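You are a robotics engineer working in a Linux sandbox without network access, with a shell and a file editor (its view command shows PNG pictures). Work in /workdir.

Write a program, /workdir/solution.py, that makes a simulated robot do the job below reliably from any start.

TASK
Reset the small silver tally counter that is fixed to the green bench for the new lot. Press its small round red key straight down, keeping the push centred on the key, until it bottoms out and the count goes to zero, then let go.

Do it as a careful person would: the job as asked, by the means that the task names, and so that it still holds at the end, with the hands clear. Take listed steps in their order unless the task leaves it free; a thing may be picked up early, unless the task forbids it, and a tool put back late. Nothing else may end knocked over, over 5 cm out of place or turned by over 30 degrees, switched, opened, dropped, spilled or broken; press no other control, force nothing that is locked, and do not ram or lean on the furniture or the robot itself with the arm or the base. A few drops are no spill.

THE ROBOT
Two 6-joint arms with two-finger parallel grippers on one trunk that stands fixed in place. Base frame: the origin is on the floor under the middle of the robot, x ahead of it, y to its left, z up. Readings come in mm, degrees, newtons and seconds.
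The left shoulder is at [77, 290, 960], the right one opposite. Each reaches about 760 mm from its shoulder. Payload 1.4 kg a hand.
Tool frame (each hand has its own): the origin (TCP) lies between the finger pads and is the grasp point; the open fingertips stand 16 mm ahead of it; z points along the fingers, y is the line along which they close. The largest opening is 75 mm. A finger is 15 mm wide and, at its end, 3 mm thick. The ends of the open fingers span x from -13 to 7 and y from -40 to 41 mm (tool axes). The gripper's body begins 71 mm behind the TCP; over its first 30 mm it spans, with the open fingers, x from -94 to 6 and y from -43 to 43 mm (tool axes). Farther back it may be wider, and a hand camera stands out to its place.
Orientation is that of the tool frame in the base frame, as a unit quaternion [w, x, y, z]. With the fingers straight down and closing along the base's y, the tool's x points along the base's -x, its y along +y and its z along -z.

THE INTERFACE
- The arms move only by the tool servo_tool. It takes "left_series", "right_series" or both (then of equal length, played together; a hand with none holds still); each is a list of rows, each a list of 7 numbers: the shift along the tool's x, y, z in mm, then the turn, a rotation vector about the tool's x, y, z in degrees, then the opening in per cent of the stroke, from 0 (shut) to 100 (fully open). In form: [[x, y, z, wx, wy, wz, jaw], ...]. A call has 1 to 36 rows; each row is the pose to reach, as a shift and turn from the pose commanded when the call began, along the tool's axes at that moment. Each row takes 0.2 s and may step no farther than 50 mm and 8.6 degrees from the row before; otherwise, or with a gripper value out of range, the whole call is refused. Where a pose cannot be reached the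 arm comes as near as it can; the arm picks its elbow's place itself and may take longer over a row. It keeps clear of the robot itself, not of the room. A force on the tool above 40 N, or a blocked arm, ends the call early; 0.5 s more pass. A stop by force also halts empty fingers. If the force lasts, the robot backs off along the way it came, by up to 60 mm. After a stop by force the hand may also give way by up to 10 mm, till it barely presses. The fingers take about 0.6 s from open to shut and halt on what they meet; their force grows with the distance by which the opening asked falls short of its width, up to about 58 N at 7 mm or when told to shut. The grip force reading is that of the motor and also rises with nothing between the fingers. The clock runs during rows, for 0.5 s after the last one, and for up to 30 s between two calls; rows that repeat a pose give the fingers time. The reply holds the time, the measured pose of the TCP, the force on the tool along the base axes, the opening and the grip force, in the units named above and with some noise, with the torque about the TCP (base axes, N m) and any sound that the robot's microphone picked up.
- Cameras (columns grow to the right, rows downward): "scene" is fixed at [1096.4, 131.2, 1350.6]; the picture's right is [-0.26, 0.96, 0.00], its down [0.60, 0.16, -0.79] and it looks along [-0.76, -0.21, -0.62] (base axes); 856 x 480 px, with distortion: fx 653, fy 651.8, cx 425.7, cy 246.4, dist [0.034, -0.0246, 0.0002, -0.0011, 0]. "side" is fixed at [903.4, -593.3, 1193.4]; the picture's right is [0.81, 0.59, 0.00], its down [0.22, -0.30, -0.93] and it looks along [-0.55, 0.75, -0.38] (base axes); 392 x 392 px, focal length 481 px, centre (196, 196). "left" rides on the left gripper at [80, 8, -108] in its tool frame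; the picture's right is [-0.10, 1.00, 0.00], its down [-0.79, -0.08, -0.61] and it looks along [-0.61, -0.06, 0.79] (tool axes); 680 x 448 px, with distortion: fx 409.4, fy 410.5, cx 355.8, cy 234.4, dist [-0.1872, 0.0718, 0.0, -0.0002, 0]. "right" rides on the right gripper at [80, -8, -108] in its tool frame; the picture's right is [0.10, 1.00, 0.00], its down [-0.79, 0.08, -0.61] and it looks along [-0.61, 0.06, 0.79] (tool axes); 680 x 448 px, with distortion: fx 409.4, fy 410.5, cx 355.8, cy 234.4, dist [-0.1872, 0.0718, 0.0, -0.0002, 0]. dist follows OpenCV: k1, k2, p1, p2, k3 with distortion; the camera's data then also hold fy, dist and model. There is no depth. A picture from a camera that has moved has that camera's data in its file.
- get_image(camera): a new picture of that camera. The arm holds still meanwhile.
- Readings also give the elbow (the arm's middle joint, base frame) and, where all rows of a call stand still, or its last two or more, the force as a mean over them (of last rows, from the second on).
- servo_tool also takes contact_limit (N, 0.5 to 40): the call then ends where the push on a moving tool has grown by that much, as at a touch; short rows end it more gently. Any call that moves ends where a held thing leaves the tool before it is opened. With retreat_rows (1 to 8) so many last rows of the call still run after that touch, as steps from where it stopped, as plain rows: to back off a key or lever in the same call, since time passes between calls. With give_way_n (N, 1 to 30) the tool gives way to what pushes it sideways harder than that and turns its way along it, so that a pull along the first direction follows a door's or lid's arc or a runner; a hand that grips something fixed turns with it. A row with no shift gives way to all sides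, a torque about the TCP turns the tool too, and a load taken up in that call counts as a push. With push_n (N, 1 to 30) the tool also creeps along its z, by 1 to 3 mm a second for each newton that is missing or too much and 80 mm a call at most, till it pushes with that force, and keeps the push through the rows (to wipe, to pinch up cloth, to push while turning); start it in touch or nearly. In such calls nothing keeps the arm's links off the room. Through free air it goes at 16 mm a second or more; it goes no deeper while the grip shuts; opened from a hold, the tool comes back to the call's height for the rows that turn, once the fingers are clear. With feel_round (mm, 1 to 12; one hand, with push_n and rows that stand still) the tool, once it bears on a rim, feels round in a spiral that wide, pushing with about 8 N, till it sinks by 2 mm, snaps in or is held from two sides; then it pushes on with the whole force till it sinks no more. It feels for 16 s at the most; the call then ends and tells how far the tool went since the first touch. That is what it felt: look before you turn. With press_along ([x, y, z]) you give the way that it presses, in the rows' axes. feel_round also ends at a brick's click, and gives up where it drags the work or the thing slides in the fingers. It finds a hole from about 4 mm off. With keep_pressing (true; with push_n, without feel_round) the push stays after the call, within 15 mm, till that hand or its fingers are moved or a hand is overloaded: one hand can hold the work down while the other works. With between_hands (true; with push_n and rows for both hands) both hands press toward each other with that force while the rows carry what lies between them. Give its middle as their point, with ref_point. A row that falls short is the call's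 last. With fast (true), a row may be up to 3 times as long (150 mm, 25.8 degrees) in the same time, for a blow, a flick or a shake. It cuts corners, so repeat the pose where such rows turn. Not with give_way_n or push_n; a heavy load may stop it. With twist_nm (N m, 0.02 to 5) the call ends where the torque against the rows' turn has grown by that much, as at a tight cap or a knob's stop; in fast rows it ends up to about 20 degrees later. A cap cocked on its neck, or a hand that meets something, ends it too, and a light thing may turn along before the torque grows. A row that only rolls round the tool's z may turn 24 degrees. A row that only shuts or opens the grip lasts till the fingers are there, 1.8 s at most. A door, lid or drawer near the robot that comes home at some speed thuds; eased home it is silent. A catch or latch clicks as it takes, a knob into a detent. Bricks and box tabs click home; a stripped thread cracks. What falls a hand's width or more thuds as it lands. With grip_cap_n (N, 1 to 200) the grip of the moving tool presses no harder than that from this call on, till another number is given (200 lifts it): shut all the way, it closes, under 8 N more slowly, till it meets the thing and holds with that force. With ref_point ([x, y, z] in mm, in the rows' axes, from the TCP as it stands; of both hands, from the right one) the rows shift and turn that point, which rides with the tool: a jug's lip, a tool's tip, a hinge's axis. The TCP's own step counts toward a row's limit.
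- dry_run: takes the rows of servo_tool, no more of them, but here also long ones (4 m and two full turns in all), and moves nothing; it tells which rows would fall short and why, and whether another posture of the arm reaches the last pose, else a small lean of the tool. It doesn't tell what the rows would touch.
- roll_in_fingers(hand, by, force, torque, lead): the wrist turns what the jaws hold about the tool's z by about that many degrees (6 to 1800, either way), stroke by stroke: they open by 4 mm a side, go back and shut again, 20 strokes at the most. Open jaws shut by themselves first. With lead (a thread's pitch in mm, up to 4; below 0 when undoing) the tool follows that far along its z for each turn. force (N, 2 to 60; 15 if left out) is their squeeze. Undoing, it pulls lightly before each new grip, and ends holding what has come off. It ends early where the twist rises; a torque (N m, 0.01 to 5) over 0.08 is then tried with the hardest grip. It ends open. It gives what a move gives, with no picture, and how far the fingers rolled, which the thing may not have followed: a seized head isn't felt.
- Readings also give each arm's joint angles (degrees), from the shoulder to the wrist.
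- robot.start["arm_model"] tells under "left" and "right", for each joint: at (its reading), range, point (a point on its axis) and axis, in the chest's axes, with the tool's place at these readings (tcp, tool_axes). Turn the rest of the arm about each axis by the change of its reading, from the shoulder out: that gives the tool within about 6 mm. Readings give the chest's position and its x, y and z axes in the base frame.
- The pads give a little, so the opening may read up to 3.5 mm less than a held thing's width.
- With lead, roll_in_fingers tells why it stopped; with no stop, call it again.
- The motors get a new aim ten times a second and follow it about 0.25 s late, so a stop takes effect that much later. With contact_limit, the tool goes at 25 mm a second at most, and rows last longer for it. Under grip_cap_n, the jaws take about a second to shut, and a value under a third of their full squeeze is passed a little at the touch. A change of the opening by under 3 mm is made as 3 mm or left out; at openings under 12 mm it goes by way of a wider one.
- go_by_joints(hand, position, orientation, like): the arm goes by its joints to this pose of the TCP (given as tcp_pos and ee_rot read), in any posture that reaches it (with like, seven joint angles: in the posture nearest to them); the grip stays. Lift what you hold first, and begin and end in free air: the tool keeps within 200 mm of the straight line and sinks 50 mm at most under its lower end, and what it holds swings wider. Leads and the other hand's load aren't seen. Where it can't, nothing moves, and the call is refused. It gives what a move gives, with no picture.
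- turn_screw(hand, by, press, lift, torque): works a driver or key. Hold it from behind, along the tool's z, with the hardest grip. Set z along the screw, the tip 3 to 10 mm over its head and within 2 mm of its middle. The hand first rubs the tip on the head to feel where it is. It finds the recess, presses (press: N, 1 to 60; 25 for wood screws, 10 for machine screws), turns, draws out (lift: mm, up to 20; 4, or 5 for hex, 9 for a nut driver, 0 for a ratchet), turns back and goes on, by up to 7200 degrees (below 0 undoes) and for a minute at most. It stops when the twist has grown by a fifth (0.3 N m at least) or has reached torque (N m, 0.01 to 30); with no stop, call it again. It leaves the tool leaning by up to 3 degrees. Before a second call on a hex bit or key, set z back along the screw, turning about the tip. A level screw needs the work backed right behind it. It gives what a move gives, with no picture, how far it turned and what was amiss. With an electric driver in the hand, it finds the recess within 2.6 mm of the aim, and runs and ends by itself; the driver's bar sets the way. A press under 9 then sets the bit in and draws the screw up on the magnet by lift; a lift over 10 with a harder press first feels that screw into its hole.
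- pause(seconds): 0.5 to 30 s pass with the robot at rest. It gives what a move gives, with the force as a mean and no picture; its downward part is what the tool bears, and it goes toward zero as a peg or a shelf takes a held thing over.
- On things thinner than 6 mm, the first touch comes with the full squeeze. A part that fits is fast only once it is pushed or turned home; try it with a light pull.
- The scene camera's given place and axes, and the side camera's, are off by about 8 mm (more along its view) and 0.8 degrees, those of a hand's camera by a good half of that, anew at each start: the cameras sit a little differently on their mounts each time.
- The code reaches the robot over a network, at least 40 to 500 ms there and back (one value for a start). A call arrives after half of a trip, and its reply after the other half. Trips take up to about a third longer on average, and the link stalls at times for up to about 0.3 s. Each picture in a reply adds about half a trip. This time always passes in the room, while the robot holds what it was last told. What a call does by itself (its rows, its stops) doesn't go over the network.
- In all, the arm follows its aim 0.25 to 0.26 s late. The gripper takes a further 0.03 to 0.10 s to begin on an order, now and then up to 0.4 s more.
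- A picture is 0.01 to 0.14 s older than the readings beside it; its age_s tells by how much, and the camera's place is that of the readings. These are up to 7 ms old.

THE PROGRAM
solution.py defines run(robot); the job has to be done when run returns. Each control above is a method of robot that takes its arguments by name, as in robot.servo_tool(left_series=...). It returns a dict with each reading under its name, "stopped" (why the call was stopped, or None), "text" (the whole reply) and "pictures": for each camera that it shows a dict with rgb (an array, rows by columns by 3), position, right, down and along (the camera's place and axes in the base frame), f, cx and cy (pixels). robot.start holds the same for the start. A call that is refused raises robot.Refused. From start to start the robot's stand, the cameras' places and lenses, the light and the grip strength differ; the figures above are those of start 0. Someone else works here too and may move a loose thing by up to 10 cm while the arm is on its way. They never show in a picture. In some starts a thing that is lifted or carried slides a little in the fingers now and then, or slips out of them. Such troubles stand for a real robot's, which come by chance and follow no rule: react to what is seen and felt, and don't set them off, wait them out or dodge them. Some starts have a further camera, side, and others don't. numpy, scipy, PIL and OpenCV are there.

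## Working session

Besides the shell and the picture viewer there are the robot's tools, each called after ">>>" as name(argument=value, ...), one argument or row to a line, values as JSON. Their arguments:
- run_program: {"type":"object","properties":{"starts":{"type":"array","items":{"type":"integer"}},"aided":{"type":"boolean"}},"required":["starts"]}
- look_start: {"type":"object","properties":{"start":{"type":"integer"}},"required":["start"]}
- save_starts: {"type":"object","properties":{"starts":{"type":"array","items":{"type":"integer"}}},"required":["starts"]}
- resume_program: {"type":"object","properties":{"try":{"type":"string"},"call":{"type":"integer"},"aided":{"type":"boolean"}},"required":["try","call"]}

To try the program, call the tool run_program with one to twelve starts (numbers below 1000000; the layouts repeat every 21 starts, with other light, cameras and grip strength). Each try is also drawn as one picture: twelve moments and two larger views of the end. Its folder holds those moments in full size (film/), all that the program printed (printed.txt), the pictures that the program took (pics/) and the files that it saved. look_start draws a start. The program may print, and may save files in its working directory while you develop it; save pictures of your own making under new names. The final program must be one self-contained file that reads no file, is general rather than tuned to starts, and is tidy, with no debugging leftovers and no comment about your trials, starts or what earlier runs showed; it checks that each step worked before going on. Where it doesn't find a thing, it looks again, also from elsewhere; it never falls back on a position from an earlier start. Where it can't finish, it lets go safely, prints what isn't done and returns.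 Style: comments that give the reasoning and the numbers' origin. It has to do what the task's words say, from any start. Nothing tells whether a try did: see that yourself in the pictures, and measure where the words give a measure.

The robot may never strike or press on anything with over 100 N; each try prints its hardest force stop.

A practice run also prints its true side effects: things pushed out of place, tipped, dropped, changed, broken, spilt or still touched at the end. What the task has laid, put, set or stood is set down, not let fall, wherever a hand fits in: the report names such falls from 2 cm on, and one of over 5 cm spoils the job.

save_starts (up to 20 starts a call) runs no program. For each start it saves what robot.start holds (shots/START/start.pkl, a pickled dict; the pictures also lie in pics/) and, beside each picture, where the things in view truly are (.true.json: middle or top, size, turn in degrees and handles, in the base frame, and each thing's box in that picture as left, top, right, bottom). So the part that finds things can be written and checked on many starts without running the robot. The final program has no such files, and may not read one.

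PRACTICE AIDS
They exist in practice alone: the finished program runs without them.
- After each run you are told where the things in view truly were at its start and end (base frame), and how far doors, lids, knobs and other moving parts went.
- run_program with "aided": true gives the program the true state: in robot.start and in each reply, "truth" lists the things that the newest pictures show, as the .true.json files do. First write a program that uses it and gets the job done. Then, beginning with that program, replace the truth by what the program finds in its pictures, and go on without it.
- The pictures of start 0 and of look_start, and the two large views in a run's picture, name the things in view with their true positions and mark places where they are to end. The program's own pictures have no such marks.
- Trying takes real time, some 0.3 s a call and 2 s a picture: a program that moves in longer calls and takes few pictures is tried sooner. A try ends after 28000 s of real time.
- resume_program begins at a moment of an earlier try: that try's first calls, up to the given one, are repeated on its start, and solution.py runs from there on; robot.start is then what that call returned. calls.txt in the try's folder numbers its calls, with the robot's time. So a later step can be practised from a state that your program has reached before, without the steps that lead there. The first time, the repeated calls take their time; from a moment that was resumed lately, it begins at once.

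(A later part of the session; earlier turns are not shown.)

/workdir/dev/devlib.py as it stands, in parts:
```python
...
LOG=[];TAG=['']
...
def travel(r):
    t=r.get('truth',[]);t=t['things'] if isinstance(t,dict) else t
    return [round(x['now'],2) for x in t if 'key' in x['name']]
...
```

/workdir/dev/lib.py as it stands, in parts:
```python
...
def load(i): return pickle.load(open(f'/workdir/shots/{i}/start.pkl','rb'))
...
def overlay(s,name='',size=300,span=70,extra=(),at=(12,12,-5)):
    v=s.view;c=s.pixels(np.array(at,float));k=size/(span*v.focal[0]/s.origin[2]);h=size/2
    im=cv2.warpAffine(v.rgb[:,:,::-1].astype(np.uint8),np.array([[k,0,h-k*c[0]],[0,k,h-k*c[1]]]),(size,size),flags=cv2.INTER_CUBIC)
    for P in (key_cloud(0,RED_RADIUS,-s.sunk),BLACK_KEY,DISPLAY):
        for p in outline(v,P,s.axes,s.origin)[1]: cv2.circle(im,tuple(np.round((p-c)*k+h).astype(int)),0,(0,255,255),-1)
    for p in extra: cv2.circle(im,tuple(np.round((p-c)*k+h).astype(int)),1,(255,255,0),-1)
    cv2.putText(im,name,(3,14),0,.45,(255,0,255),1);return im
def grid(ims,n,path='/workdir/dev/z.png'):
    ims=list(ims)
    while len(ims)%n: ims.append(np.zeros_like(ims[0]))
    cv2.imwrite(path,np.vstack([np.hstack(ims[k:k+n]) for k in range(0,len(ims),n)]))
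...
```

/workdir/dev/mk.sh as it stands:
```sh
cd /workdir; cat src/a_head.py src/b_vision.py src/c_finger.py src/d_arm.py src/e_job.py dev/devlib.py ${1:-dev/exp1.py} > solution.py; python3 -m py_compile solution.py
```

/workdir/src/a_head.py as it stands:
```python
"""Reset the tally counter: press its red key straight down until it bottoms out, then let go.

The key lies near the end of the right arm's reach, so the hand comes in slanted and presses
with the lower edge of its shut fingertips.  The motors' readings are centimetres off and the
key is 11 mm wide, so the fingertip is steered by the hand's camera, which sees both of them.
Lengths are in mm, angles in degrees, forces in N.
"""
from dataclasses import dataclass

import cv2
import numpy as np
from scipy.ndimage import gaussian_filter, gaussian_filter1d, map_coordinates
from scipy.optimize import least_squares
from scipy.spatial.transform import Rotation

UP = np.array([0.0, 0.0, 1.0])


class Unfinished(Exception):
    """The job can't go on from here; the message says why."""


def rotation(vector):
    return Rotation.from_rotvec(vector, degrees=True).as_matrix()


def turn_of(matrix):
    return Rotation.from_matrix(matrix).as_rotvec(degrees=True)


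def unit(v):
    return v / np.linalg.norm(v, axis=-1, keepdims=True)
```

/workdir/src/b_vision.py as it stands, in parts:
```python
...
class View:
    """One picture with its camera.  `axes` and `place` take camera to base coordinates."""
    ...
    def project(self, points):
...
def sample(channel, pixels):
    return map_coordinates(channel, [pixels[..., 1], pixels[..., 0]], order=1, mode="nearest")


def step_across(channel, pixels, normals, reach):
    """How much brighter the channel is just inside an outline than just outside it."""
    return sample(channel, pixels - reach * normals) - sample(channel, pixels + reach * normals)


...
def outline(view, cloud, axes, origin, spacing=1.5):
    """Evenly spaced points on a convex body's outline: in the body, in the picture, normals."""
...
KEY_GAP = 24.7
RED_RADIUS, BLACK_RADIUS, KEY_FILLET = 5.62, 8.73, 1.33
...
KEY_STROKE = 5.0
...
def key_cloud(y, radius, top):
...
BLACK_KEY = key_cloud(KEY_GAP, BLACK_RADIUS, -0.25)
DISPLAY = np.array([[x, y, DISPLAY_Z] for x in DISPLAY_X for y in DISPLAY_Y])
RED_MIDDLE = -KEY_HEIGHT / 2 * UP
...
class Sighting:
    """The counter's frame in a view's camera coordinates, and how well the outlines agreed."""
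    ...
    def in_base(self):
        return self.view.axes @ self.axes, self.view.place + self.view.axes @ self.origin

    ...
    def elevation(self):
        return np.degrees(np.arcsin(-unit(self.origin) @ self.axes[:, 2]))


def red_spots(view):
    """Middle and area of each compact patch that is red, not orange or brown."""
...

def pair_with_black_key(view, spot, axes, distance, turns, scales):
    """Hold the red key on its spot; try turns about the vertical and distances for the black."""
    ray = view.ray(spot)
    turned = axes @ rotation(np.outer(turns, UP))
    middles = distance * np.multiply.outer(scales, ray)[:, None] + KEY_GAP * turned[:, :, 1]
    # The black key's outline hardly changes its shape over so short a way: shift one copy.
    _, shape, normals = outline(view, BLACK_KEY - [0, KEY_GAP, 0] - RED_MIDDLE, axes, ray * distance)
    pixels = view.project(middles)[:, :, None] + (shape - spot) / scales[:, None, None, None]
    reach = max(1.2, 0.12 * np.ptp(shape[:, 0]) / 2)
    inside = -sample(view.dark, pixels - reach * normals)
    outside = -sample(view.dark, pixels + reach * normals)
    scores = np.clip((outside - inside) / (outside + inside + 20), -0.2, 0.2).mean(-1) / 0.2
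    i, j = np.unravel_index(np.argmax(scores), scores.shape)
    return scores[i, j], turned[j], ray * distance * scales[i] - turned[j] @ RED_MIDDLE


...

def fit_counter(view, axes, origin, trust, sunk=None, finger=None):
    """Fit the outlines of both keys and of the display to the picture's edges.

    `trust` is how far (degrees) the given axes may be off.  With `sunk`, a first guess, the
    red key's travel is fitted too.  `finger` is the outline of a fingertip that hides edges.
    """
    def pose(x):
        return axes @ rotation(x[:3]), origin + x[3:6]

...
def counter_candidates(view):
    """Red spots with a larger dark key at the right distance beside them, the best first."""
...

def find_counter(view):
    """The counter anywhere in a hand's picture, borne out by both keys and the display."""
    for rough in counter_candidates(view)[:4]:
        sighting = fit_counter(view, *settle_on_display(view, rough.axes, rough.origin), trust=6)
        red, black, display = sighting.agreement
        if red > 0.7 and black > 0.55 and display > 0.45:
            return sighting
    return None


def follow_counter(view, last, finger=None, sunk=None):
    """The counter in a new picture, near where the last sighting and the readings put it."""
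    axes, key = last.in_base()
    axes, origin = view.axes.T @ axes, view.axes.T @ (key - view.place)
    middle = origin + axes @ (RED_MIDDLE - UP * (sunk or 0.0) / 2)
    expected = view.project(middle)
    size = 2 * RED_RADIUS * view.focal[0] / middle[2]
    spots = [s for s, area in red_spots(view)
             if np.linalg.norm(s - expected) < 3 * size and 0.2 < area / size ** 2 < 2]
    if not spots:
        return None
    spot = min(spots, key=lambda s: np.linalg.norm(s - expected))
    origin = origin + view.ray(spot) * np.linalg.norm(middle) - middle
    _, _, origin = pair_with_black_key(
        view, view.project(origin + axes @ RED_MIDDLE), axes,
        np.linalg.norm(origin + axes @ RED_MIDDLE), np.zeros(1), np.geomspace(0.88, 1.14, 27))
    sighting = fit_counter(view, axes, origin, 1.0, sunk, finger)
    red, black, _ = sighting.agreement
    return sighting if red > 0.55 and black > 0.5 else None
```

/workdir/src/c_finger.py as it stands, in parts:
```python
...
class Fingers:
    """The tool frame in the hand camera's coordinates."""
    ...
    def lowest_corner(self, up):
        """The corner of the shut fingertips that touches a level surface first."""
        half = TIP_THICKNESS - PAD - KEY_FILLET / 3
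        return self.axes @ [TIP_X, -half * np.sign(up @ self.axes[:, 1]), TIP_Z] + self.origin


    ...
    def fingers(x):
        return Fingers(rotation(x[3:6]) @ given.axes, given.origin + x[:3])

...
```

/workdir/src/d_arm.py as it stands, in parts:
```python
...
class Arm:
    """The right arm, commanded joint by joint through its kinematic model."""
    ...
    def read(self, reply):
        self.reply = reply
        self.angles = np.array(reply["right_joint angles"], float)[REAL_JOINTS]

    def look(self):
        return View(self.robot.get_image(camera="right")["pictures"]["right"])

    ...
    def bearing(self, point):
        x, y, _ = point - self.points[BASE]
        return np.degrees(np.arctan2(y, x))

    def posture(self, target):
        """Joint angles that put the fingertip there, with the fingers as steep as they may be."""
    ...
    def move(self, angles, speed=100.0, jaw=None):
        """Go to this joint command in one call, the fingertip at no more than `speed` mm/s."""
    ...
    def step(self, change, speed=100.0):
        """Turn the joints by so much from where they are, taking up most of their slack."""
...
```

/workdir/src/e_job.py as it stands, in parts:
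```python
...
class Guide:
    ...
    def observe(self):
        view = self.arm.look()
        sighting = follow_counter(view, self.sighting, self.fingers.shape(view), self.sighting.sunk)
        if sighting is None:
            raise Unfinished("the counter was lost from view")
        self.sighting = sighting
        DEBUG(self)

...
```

```bash
cd /workdir && python3 - <<'E'
s=open('src/b_vision.py').read()
a=s.index('def pair_with_black_key');b=s.index('def fit_counter')
s=s[:a]+'''def darkness_inside(view, pixels, normals, reach):
    """From -1 to 1: how clearly an outline has a dark body inside it, whatever the light."""
    inside = -sample(view.dark, pixels - reach * normals)
    outside = -sample(view.dark, pixels + reach * normals)
    return np.clip((outside - inside) / (outside + inside + 20) / 0.2, -1, 1).mean(-1)


def pair_with_black_key(view, spot, axes, distance):
    """Hold the red key on its spot; try turns about the vertical and distances for the black."""
    ray = view.ray(spot)
    scales = np.geomspace(0.8, 1.25, 19)
    turned = axes @ rotation(np.outer(np.arange(0, 360, 4.0), UP))
    middles = distance * np.multiply.outer(scales, ray)[:, None] + KEY_GAP * turned[:, :, 1]
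    # The black key's outline hardly changes its shape over so short a way: shift one copy.
    _, shape, normals = outline(view, BLACK_KEY - [0, KEY_GAP, 0] - RED_MIDDLE, axes, ray * distance)
    pixels = view.project(middles)[:, :, None] + (shape - spot) / scales[:, None, None, None]
    scores = darkness_inside(view, pixels, normals, max(1.2, 0.06 * np.ptp(shape[:, 0])))
    i, j = np.unravel_index(np.argmax(scores), scores.shape)
    return scores[i, j], turned[j], ray * distance * scales[i] - turned[j] @ RED_MIDDLE


def poses_by_display(view, axes, origin):
    """Leans and turns about the red key at which the display's edges fit, the best first.

    A hand's readings may be 10 degrees off, which moves the display by more than the fine fit
    can take in.  Leans about the line of sight are made up for by the black key's place.
    """
    middle = origin + axes @ RED_MIDDLE
    spot = view.project(middle)
    wanted = view.project(middle + KEY_GAP * axes[:, 1]) - spot
    tried = []
    for swing in np.arange(-15, 15.1, 2.5):
        swung = rotation(swing * axes[:, 2]) @ axes
        now = view.project(middle + KEY_GAP * swung[:, 1]) - spot
        twist = np.degrees(np.arctan2(now[0] * wanted[1] - now[1] * wanted[0], now @ wanted))
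        if abs(twist) > 13:
            continue
        swung = rotation(twist * unit(middle)) @ swung
        moved = middle * np.linalg.norm(now) / np.linalg.norm(wanted)
        for lean in np.arange(-13, 13.1, 1.0):
            leant = swung @ rotation([0, lean, 0])
            place = moved - leant @ RED_MIDDLE
            _, pixels, normals = outline(view, DISPLAY, leant, place)
            score = np.clip(step_across(view.pale_green, pixels, normals, 1.2), -12, 12).mean()
            tried.append((score, leant, place))
    poses = []
    for _, leant, place in sorted(tried, key=lambda t: -t[0]):
        if all(np.linalg.norm(turn_of(leant.T @ other)) > 5 for other, _ in poses):
            poses.append((leant, place))
            if len(poses) == 4:
                break
    return poses


def settle_on_keys(view, axes, origin):
    """Try small shifts, distances and travels of the red key; gives the best origin and travel."""
    steps = np.arange(-8.0, 8.1)
    shifts = np.stack(np.meshgrid(steps, steps), -1).reshape(-1, 1, 2)
    scales, travels = np.geomspace(0.9, 1.11, 15), np.arange(0, KEY_STROKE + 0.1, 0.5)
    spot = view.project(origin)
    _, pixels, normals = outline(view, BLACK_KEY, axes, origin)
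    black = np.array([darkness_inside(view, spot + (pixels - spot) / scale + shifts, normals, 1.2)
                      for scale in scales])
    outlines = [outline(view, key_cloud(0.0, RED_RADIUS, -travel), axes, origin) for travel in travels]
    red = np.array([np.clip(step_across(view.red, pixels + shifts, normals, 1.2) / 40, -1, 1).mean(-1)
                    for _, pixels, normals in outlines])
    best = np.argmax(black.max(0) + red.max(0))
    distance = np.linalg.norm(origin) * scales[np.argmax(black[:, best])]
    return view.ray(spot + shifts[best, 0]) * distance, travels[np.argmax(red[:, best])]


'''+s[b:]
s=s.replace('''pair_with_black_key(
            view, spot, level, distance, np.arange(0, 360, 4.0), np.geomspace(0.8, 1.25, 19))''','pair_with_black_key(view, spot, level, distance)')
a=s.index('def find_counter')
s=s[:a]+'''def find_counter(view):
    """The counter anywhere in a hand's picture, borne out by both keys and the display."""
    for rough in counter_candidates(view)[:3]:
        fits = [fit_counter(view, *pose, trust=6)
                for pose in poses_by_display(view, rough.axes, rough.origin)]
        best = max(fits, key=lambda fit: sum(fit.agreement), default=None)
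        if best and min(best.agreement) > 0.72:
            return best
    return None


def follow_counter(view, axes, key, finger):
    """The counter in a close picture, near the pose (base frame) that was last seen."""
    axes, origin = view.axes.T @ axes, view.axes.T @ (key - view.place)
    middle = origin + axes @ RED_MIDDLE
    expected = view.project(middle)
    size = 2 * RED_RADIUS * view.focal[0] / middle[2]
    spots = [s for s, area in red_spots(view)
             if np.linalg.norm(s - expected) < 3 * size and 0.15 < area / size ** 2 < 2]
    if spots:
        spot = min(spots, key=lambda s: np.linalg.norm(s - expected))
        origin = origin + view.ray(spot) * np.linalg.norm(middle) - middle
    origin, sunk = settle_on_keys(view, axes, origin)
    sighting = fit_counter(view, axes, origin, 1.0, sunk, finger)
    red, black, _ = sighting.agreement
    return sighting if red > 0.65 and black > 0.6 else None


'''
open('src/b_vision.py','w').write(s)
E
cat > dev/replay.py <<'E'
import sys;sys.path.insert(0,'/workdir/dev')
from lib import *
run=sys.argv[1];L=[e for e in pickle.load(open(f'runs/{run}/log.pkl','rb')) if e['cam']=='right'];F=Fingers(*[e['F'] for e in L if 'F' in e][0])
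for i in range(5):
    t=time.time();s=find_counter(View(L[i]['pic']))
    if s: anchor=s;print(i,np.array(s.agreement),turn_of(s.in_base()[0]),s.in_base()[1],s.elevation(),time.time()-t)
ax,key=anchor.in_base();R=[]
for i in range(5,len(L)):
    e=L[i];v=View(e['pic']);t=time.time();s=follow_counter(v,ax,key,F.shape(v))
    if s is None: print(i,'LOST');continue
    key=s.in_base()[1]
    if s.agreement[2]>.85: ax=s.in_base()[0]
    o=s.axes.T@(F.lowest_corner(s.axes[:,2])-s.origin)
    if len(sys.argv)>2 or abs(s.sunk-e['travel'][0])>.25: print(i,o,'sunk %.2f'%s.sunk,e['travel'],np.array(s.agreement),turn_of(s.in_base()[0]),'%.0f %.2f'%(s.elevation(),time.time()-t))
E
python3 dev/replay.py 011_start1 v; python3 dev/replay.py 011_start2
```

```text
3 [1. 1. 1.] [-1.47 -1.64  3.65] [736.07 -41.33 829.84] 36.28509719398347 0.4802861213684082
4 [1. 1. 1.] [-1.83 -1.71  3.52] [735.34 -42.23 828.17] 29.0824981434227 0.407167911529541
5 [ 1.81 -5.6  20.63] sunk -0.01 [-0.0, -0.0] [0.99 0.72 1.  ] [-2.24 -1.96  3.73] 16 0.11
6 [ 4.01 -1.33 11.33] sunk -0.00 [-0.0, -0.0] [0.99 0.75 0.  ] [-2.24 -1.84  3.69] 11 0.11
7 [3.23 0.31 5.96] sunk 0.01 [-0.0, -0.0] [0.94 0.63 0.  ] [-2.44 -1.19  3.9 ] 8 0.16
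8 [3.28 0.24 1.7 ] sunk 0.14 [-0.0, -0.0] [0.95 0.61 0.  ] [-2.13 -2.18  3.8 ] 7 0.13
9 [3.22 0.3  0.65] sunk 0.45 [0.3, -0.0] [0.93 0.68 0.  ] [-2.22 -2.03  3.83] 7 0.11
10 [3.44 0.38 0.98] sunk 0.15 [-0.0, -0.0] [0.86 0.67 0.  ] [-2.16 -2.07  3.78] 7 0.12
11 [3.46 0.38 0.9 ] sunk 0.20 [-0.0, -0.0] [0.86 0.68 0.  ] [-2.22 -2.13  3.78] 7 0.12
12 [3.34 0.36 0.31] sunk 0.76 [0.6, -0.0] [0.84 0.68 0.  ] [-2.2  -2.07  3.81] 7 0.11
13 [-1.48 -0.78  1.26] sunk -0.07 [-0.0, -0.0] [0.92 0.67 0.  ] [-2.61 -0.82  3.8 ] 7 0.20
14 [4.82 0.87 9.85] sunk 0.02 [-0.0, -0.0] [0.96 0.62 0.  ] [-2.43 -1.45  3.81] 9 0.15
15 [ 9.46  0.71 15.39] sunk 0.08 [-0.0, -0.0] [0.98 0.77 0.  ] [-2.51 -1.9   3.7 ] 11 0.10
16 [ 4.92 -0.57  8.83] sunk -0.08 [-0.0, -0.0] [1.   0.65 0.  ] [-2.53 -0.9   3.73] 8 0.15
17 [ 5.57 -0.36  6.72] sunk -0.07 [-0.0, -0.0] [0.97 0.6  0.  ] [-2.53 -0.95  3.76] 7 0.16
18 [ 5.06 -0.58  1.01] sunk -0.01 [-0.0, -0.0] [0.89 0.76 0.  ] [-2.47 -1.3   3.89] 5 0.13
19 [ 5.16 -0.48  0.86] sunk 0.04 [-0.0, -0.0] [0.91 0.77 0.  ] [-2.56 -1.15  3.84] 5 0.13
20 [ 5.4  -0.38  0.76] sunk 0.02 [-0.0, -0.0] [0.88 0.75 0.  ] [-2.45 -1.13  3.9 ] 5 0.12
21 [ 5.51 -0.3   0.66] sunk 0.04 [-0.0, -0.0] [0.87 0.73 0.  ] [-2.53 -1.11  3.86] 5 0.18
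22 [ 5.43 -0.38  0.76] sunk 0.05 [-0.0, -0.0] [0.88 0.78 0.  ] [-2.45 -1.24  3.88] 5 0.13
23 [ 5.16 -0.1   0.84] sunk 0.10 [-0.0, -0.0] [0.9  0.76 0.  ] [-2.31 -1.74  3.84] 6 0.12
24 [ 4.28 -0.26  0.93] sunk 0.19 [-0.0, -0.0] [0.91 0.68 0.  ] [-2.21 -2.2   3.87] 7 0.13
25 [ 4.07 -0.29 -0.23] sunk 1.22 [1.2, -0.0] [0.97 0.78 0.  ] [-2.4  -1.23  3.92] 5 0.14
26 [-2.23 -0.91  2.33] sunk -0.05 [-0.0, -0.0] [0.93 0.69 0.  ] [-2.56 -0.91  3.76] 7 0.18
27 [ 8.97  1.95 16.46] sunk -0.00 [-0.0, -0.0] [0.89 0.78 0.  ] [-2.45 -1.95  3.71] 11 0.12
28 [ 6.94 -0.22  8.72] sunk -0.06 [-0.0, -0.0] [0.97 0.65 0.  ] [-2.6  -0.97  3.75] 8 0.18
29 [ 7.13 -0.18  5.81] sunk -0.06 [-0.0, -0.0] [0.91 0.66 0.  ] [-2.61 -0.93  3.75] 6 0.34
30 [ 7.14 -0.23  2.33] sunk -0.02 [-0.0, -0.0] [0.89 0.77 0.  ] [-2.41 -1.55  3.9 ] 6 0.11
31 [ 6.09 -0.55  0.39] sunk -0.01 [-0.0, -0.0] [0.86 0.75 0.  ] [-2.55 -1.22  3.8 ] 5 0.21
32 [ 6.82 -0.15  0.07] sunk -0.02 [-0.0, -0.0] [0.85 0.76 0.  ] [-2.59 -0.83  3.78] 4 0.28
33 [ 7.78  0.21 -0.54] sunk 0.04 [-0.0, -0.0] [0.84 0.74 0.  ] [-2.53 -0.98  3.87] 4 0.15
34 [ 7.38  0.11 -0.31] sunk 0.01 [-0.0, -0.0] [0.83 0.77 0.  ] [-2.53 -0.88  3.87] 4 0.15
35 [ 6.69 -0.1   0.07] sunk 0.00 [-0.0, -0.0] [0.85 0.79 0.  ] [-2.49 -1.09  3.82] 4 0.16
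36 [ 5.47 -0.33  0.59] sunk -0.01 [-0.0, -0.0] [0.89 0.73 0.  ] [-2.55 -1.01  3.84] 5 0.17
37 [6.76 0.16 0.1 ] sunk 0.05 [-0.0, -0.0] [0.82 0.76 0.  ] [-2.6  -0.97  3.79] 4 0.14
38 [6.87 0.19 0.04] sunk 0.02 [-0.0, -0.0] [0.82 0.79 0.  ] [-2.53 -0.97  3.87] 4 0.14
39 [6.76 0.15 0.08] sunk 0.04 [-0.0, -0.0] [0.86 0.77 0.  ] [-2.53 -0.98  3.87] 4 0.14
40 [6.9  0.2  0.08] sunk 0.00 [-0.0, -0.0] [0.84 0.79 0.  ] [-2.52 -0.88  3.82] 4 0.15
41 [ 3.58 -0.27  7.44] sunk -0.08 [-0.0, -0.0] [0.96 0.61 0.  ] [-2.41 -1.09  3.83] 8 0.16
42 [ 9.55  1.76 15.13] sunk 0.05 [-0.0, -0.0] [0.9  0.77 0.  ] [-2.48 -2.01  3.81] 11 0.10
43 [ 9.11  0.5  11.22] sunk -0.03 [-0.0, -0.0] [0.99 0.63 0.  ] [-2.5  -1.17  3.85] 8 0.16
44 [ 9.48 -0.98  9.74] sunk -0.10 [-0.0, -0.0] [0.95 0.66 0.  ] [-2.6  -0.73  3.92] 7 0.17
45 [ 8.11 -0.38  2.67] sunk -0.02 [-0.0, -0.0] [0.95 0.71 0.  ] [-2.51 -1.12  3.88] 5 0.13
46 [ 7.66 -0.49 -0.49] sunk 0.01 [-0.0, -0.0] [0.89 0.8  0.  ] [-2.54 -1.21  3.91] 4 0.15
47 [ 7.7  -0.47 -0.49] sunk 0.00 [-0.0, -0.0] [0.86 0.77 0.  ] [-2.48 -1.13  3.86] 4 0.16
48 [ 8.12 -0.37 -0.6 ] sunk -0.00 [-0.0, -0.0] [0.8  0.78 0.  ] [-2.52 -1.05  3.81] 4 0.14
49 [ 8.2  -0.22 -0.76] sunk 0.03 [-0.0, -0.0] [0.86 0.69 0.  ] [-2.59 -0.93  3.92] 3 0.14
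50 [ 8.19 -0.18 -0.76] sunk -0.01 [-0.0, -0.0] [0.86 0.73 0.  ] [-2.52 -0.93  3.9 ] 4 0.13
51 [ 8.32 -0.17 -1.26] sunk 0.43 [0.4, -0.0] [0.85 0.74 0.  ] [-2.62 -0.83  3.89] 3 0.13
52 [ 7.6  -0.21 -0.54] sunk 0.05 [-0.0, -0.0] [0.86 0.74 0.  ] [-2.55 -1.12  3.84] 4 0.16
53 [ 7.7  -0.17 -1.93] sunk 1.30 [1.4, -0.0] [0.83 0.82 0.  ] [-2.57 -0.82  3.89] 3 0.13
54 [ 7.77 -0.12 -1.7 ] sunk 1.05 [1.1, -0.0] [0.8  0.78 0.  ] [-2.56 -0.95  3.92] 3 0.14
55 [ 7.78 -0.08 -1.24] sunk 0.61 [0.6, -0.0] [0.84 0.77 0.  ] [-2.67 -0.88  3.93] 4 0.16
0 [1.   1.   0.98] [ 3.53 -6.43 -1.47] [700.   -14.81 858.92] 39.27437454680629 0.4734208583831787
1 [0.97 1.   1.  ] [ 3.43 -6.3  -1.57] [700.04 -15.01 859.42] 39.14660849148706 0.34741854667663574
2 [0.97 0.98 0.84] [ 2.64 -6.36 -2.13] [699.58 -15.5  859.36] 38.507251417039264 0.5155754089355469
3 [1. 1. 1.] [ 3.58 -6.32 -1.04] [696.19 -14.13 859.8 ] 37.851996246767655 0.35960960388183594
4 [1.   1.   0.99] [ 3.8  -6.54 -0.37] [694.16  -8.69 860.18] 35.899606854371655 0.4334447383880615
```

```bash
cd /workdir && cat > dev/t1.py <<'E'
import sys;sys.path.insert(0,'/workdir/dev')
from lib import *
L=pickle.load(open(f'runs/011_start1/log.pkl','rb'));ims=[];F=Fingers(*L[5]['F'])
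v=View(L[0]['pic']);r=counter_candidates(v)[0];print(turn_of(r.in_base()[0]),r.in_base()[1])
for p in poses_by_display(v,r.axes,r.origin):
    s=fit_counter(v,*p,trust=6);print(turn_of(v.axes@p[0]),np.array(s.agreement),turn_of(s.in_base()[0]));ims.append(overlay(s,'',330))
ims=[np.hstack(ims)]
ax,key=find_counter(View(L[4]['pic'])).in_base();row=[]
for i in (5,8,17,30):
    v=View(L[i]['pic']);s=follow_counter(v,ax,key,F.shape(v));row.append(cv2.resize(overlay(s,str(i),660,48,at=(0,14,-4)),(660,660))[130:530])
ims+=[np.hstack(row[:2]),np.hstack(row[2:])]
cv2.imwrite('dev/z.png',np.vstack(ims))
E
python3 dev/t1.py
```

```text
[ 0.  0. 12.] [742.14 -22.42 825.15]
[-2.94  8.19  8.4 ] [1.   0.89 0.59] [0.37 8.18 7.36]
[ 5.26 -3.01 18.7 ] [1.   0.95 0.41] [ 9.6  -3.61 18.51]
[-6.01  8.58  3.05] [1.   0.89 0.56] [0.19 8.09 7.04]
[ 1.5  -2.67 13.68] [1.   0.97 0.55] [ 3.63 -3.22 10.08]
```

View /workdir/dev/z.png

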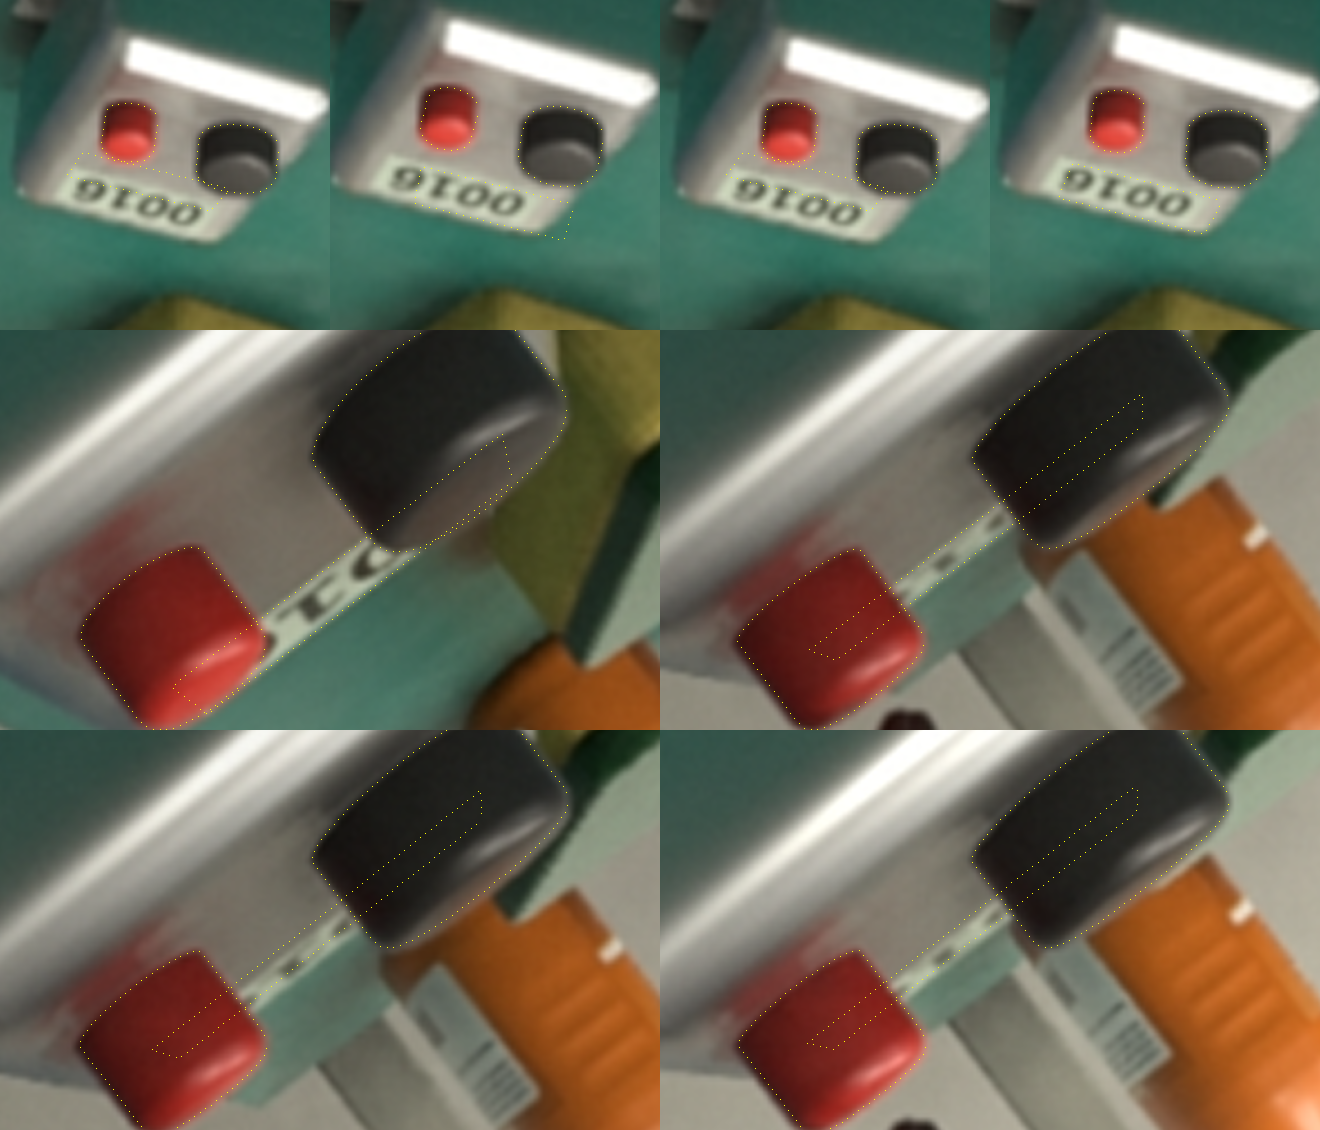

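```bash
cd /workdir && cat > dev/t1.py <<'E'
import sys;sys.path.insert(0,'/workdir/dev')
from lib import *
L=pickle.load(open(f'runs/011_start1/log.pkl','rb'));ims=[]
view=v=View(L[0]['pic']);r=counter_candidates(v)[0];axes,origin=r.axes,r.origin
ims.append(overlay(r,'rough',330))
middle = origin + axes @ RED_MIDDLE
spot = view.project(middle)
wanted = view.project(middle + KEY_GAP * axes[:, 1]) - spot
for swing in np.arange(-25, 15.1, 2.5):
    swung = rotation(swing * axes[:, 2]) @ axes
    now = view.project(middle + KEY_GAP * swung[:, 1]) - spot
    twist = np.degrees(np.arctan2(now[0] * wanted[1] - now[1] * wanted[0], now @ wanted))
    swung = rotation(twist * unit(middle)) @ swung
    moved = middle * np.linalg.norm(now) / np.linalg.norm(wanted);S=[]
    for lean in np.arange(-13, 13.1, 1.0):
        leant = swung @ rotation([0, lean, 0]);place = moved - leant @ RED_MIDDLE
        _, pixels, normals = outline(view, DISPLAY, leant, place)
        S.append(np.clip(step_across(view.pale_green, pixels, normals, 1.2), -12, 12).mean())
        if swing==-10 and lean==-2: ims.append(overlay(Sighting(v,leant,place),'',330));s=fit_counter(v,leant,place,6);ims.append(overlay(s,'',330));print(s.agreement,turn_of(s.in_base()[0]))
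    print(swing,round(twist),np.round(S).astype(int))
c=r.pixels(np.array([12,12,-5.])).astype(int);g=v.pale_green[c[1]-40:c[1]+40,c[0]-40:c[0]+40]
ims.append(cv2.cvtColor(cv2.resize(np.clip(g*1.8,0,255).astype(np.uint8),(330,330),interpolation=cv2.INTER_CUBIC),cv2.COLOR_GRAY2BGR))
grid(ims,4)
E
python3 dev/t1.py
```

```text
-25.0 -16 [ 0  1  2  2  3  3  3  3  3  2  1  0 -1 -2 -2 -2 -1  1  3  4  5  5  5  3  3  3  3]
-22.5 -14 [ 1  2  3  4  4  4  4  3  2  1 -1 -2 -2 -3 -3 -1  2  4  5  5  5  4  3  4  4  4  4]
-20.0 -12 [ 3  3  4  4  4  4  3  2  1 -1 -2 -3 -3 -2 -1  1  4  5  5  5  4  3  3  4  4  5  5]
-17.5 -11 [ 4  4  4  4  3  3  2  1  0 -1 -2 -3 -2  0  2  4  4  5  5  4  4  4  4  4  5  6  6]
-15.0 -9 [ 4  4  4  3  3  2  1  0 -1 -1 -1 -1  1  3  4  4  4  4  3  3  4  4  5  5  6  6  5]
-12.5 -7 [ 4  4  3  2  1  0 -1 -2 -2 -1  0  2  4  5  5  4  4  3  3  3  3  4  5  6  6  5  3]
(0.9655172413793104, 1.0, 0.7358490566037735) [-0.54 -1.95  3.99]
-10.0 -6 [ 4  3  2  1  0 -1 -2 -2 -2 -1  1  4  6  6  6  5  3  3  3  3  4  4  6  7  6  4  2]
-7.5 -4 [ 3  2  1  0 -1 -2 -3 -2 -1  1  2  4  5  4  4  3  3  3  4  4  5  5  6  6  5  2  0]
-5.0 -3 [ 2  1  0 -1 -2 -3 -2 -1  0  2  4  5  4  3  3  2  2  2  3  4  5  6  7  5  3  1 -1]
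-2.5 -1 [ 2  0 -1 -2 -3 -3 -2  0  2  4  5  5  4  3  2  1  1  2  3  4  5  5  5  4  2 -1 -2]
0.0 0 [ 1  0 -2 -2 -3 -2  0  2  3  5  6  5  4  3  2  1  2  3  3  4  5  5  4  3  1 -2 -2]
2.5 1 [ 0 -1 -2 -3 -3 -2  0  2  4  6  6  5  4  3  3  3  3  4  4  5  5  5  3  2  0 -3 -3]
5.0 3 [ 0 -1 -2 -3 -3 -2  0  2  4  5  6  5  4  3  3  3  3  4  5  5  5  4  3  1 -2 -3 -3]
7.5 4 [ 0 -1 -2 -3 -3 -1  1  3  4  6  6  4  3  3  3  3  4  4  5  5  5  4  2 -1 -3 -3 -3]
10.0 6 [ 0 -1 -2 -3 -2  0  2  4  5  7  6  5  4  3  3  4  5  5  6  6  5  4  2 -1 -3 -4 -4]
12.5 7 [ 0 -1 -2 -2 -1  0  2  3  5  6  6  4  3  4  3  4  4  5  6  5  5  4  1 -2 -4 -4 -4]
15.0 8 [ 0 -2 -2 -3 -2  0  1  3  4  6  5  4  3  3  3  3  4  5  5  5  5  4  1 -2 -4 -4 -4]
```

View /workdir/dev/z.png

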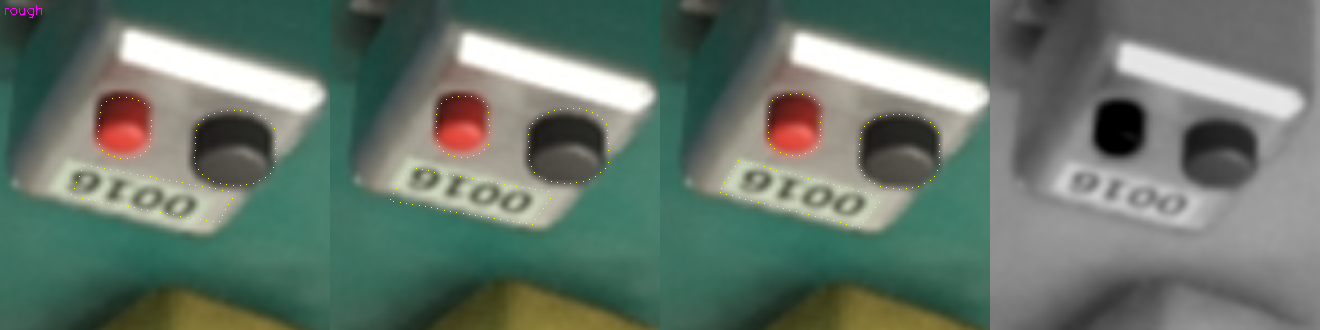

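```bash
cd /workdir && python3 - <<'E'
s=open('src/e_job.py').read()
s=s.replace('''        sighting = follow_counter(view, self.sighting, self.fingers.shape(view), self.sighting.sunk)
''','''        sighting = follow_counter(view, *self.sighting.in_base(), self.fingers.shape(view))
''')
open('src/e_job.py','w').write(s)
E
cat > dev/exp2.py <<'E'
def run(robot):
    try: run2(robot)
    finally: pickle.dump(LOG,open('log.pkl','wb'))
def run2(robot):
    A=Arm(robot)
    key=np.array([x['centre'] for x in robot.start['truth'] if x['name']=='zero key'][0],float)+[0,0,4]
    A.move(np.array([A.bearing(key),44,44,62,90,0]),200)
    for jaw in (100,30,0):
        A.move(A.command,jaw=jaw);A.move(A.command);v=A.look(tag='look')
    ah=unit((key-A.points[0])*[1,1,0])
    for b,h in ((110,95),(70,60)):
        c=[r.in_base()[1] for r in counter_candidates(v)];c=[p for p in c if np.linalg.norm(p-key)<80]
        if not c: print('no candidate');return
        key=c[0];print(key)
        A.step(A.posture(key+h*UP-b*ah)-A.angles);v=A.look(tag='hover')
E
sh dev/mk.sh dev/exp2.py
```

```text
(no output)
```

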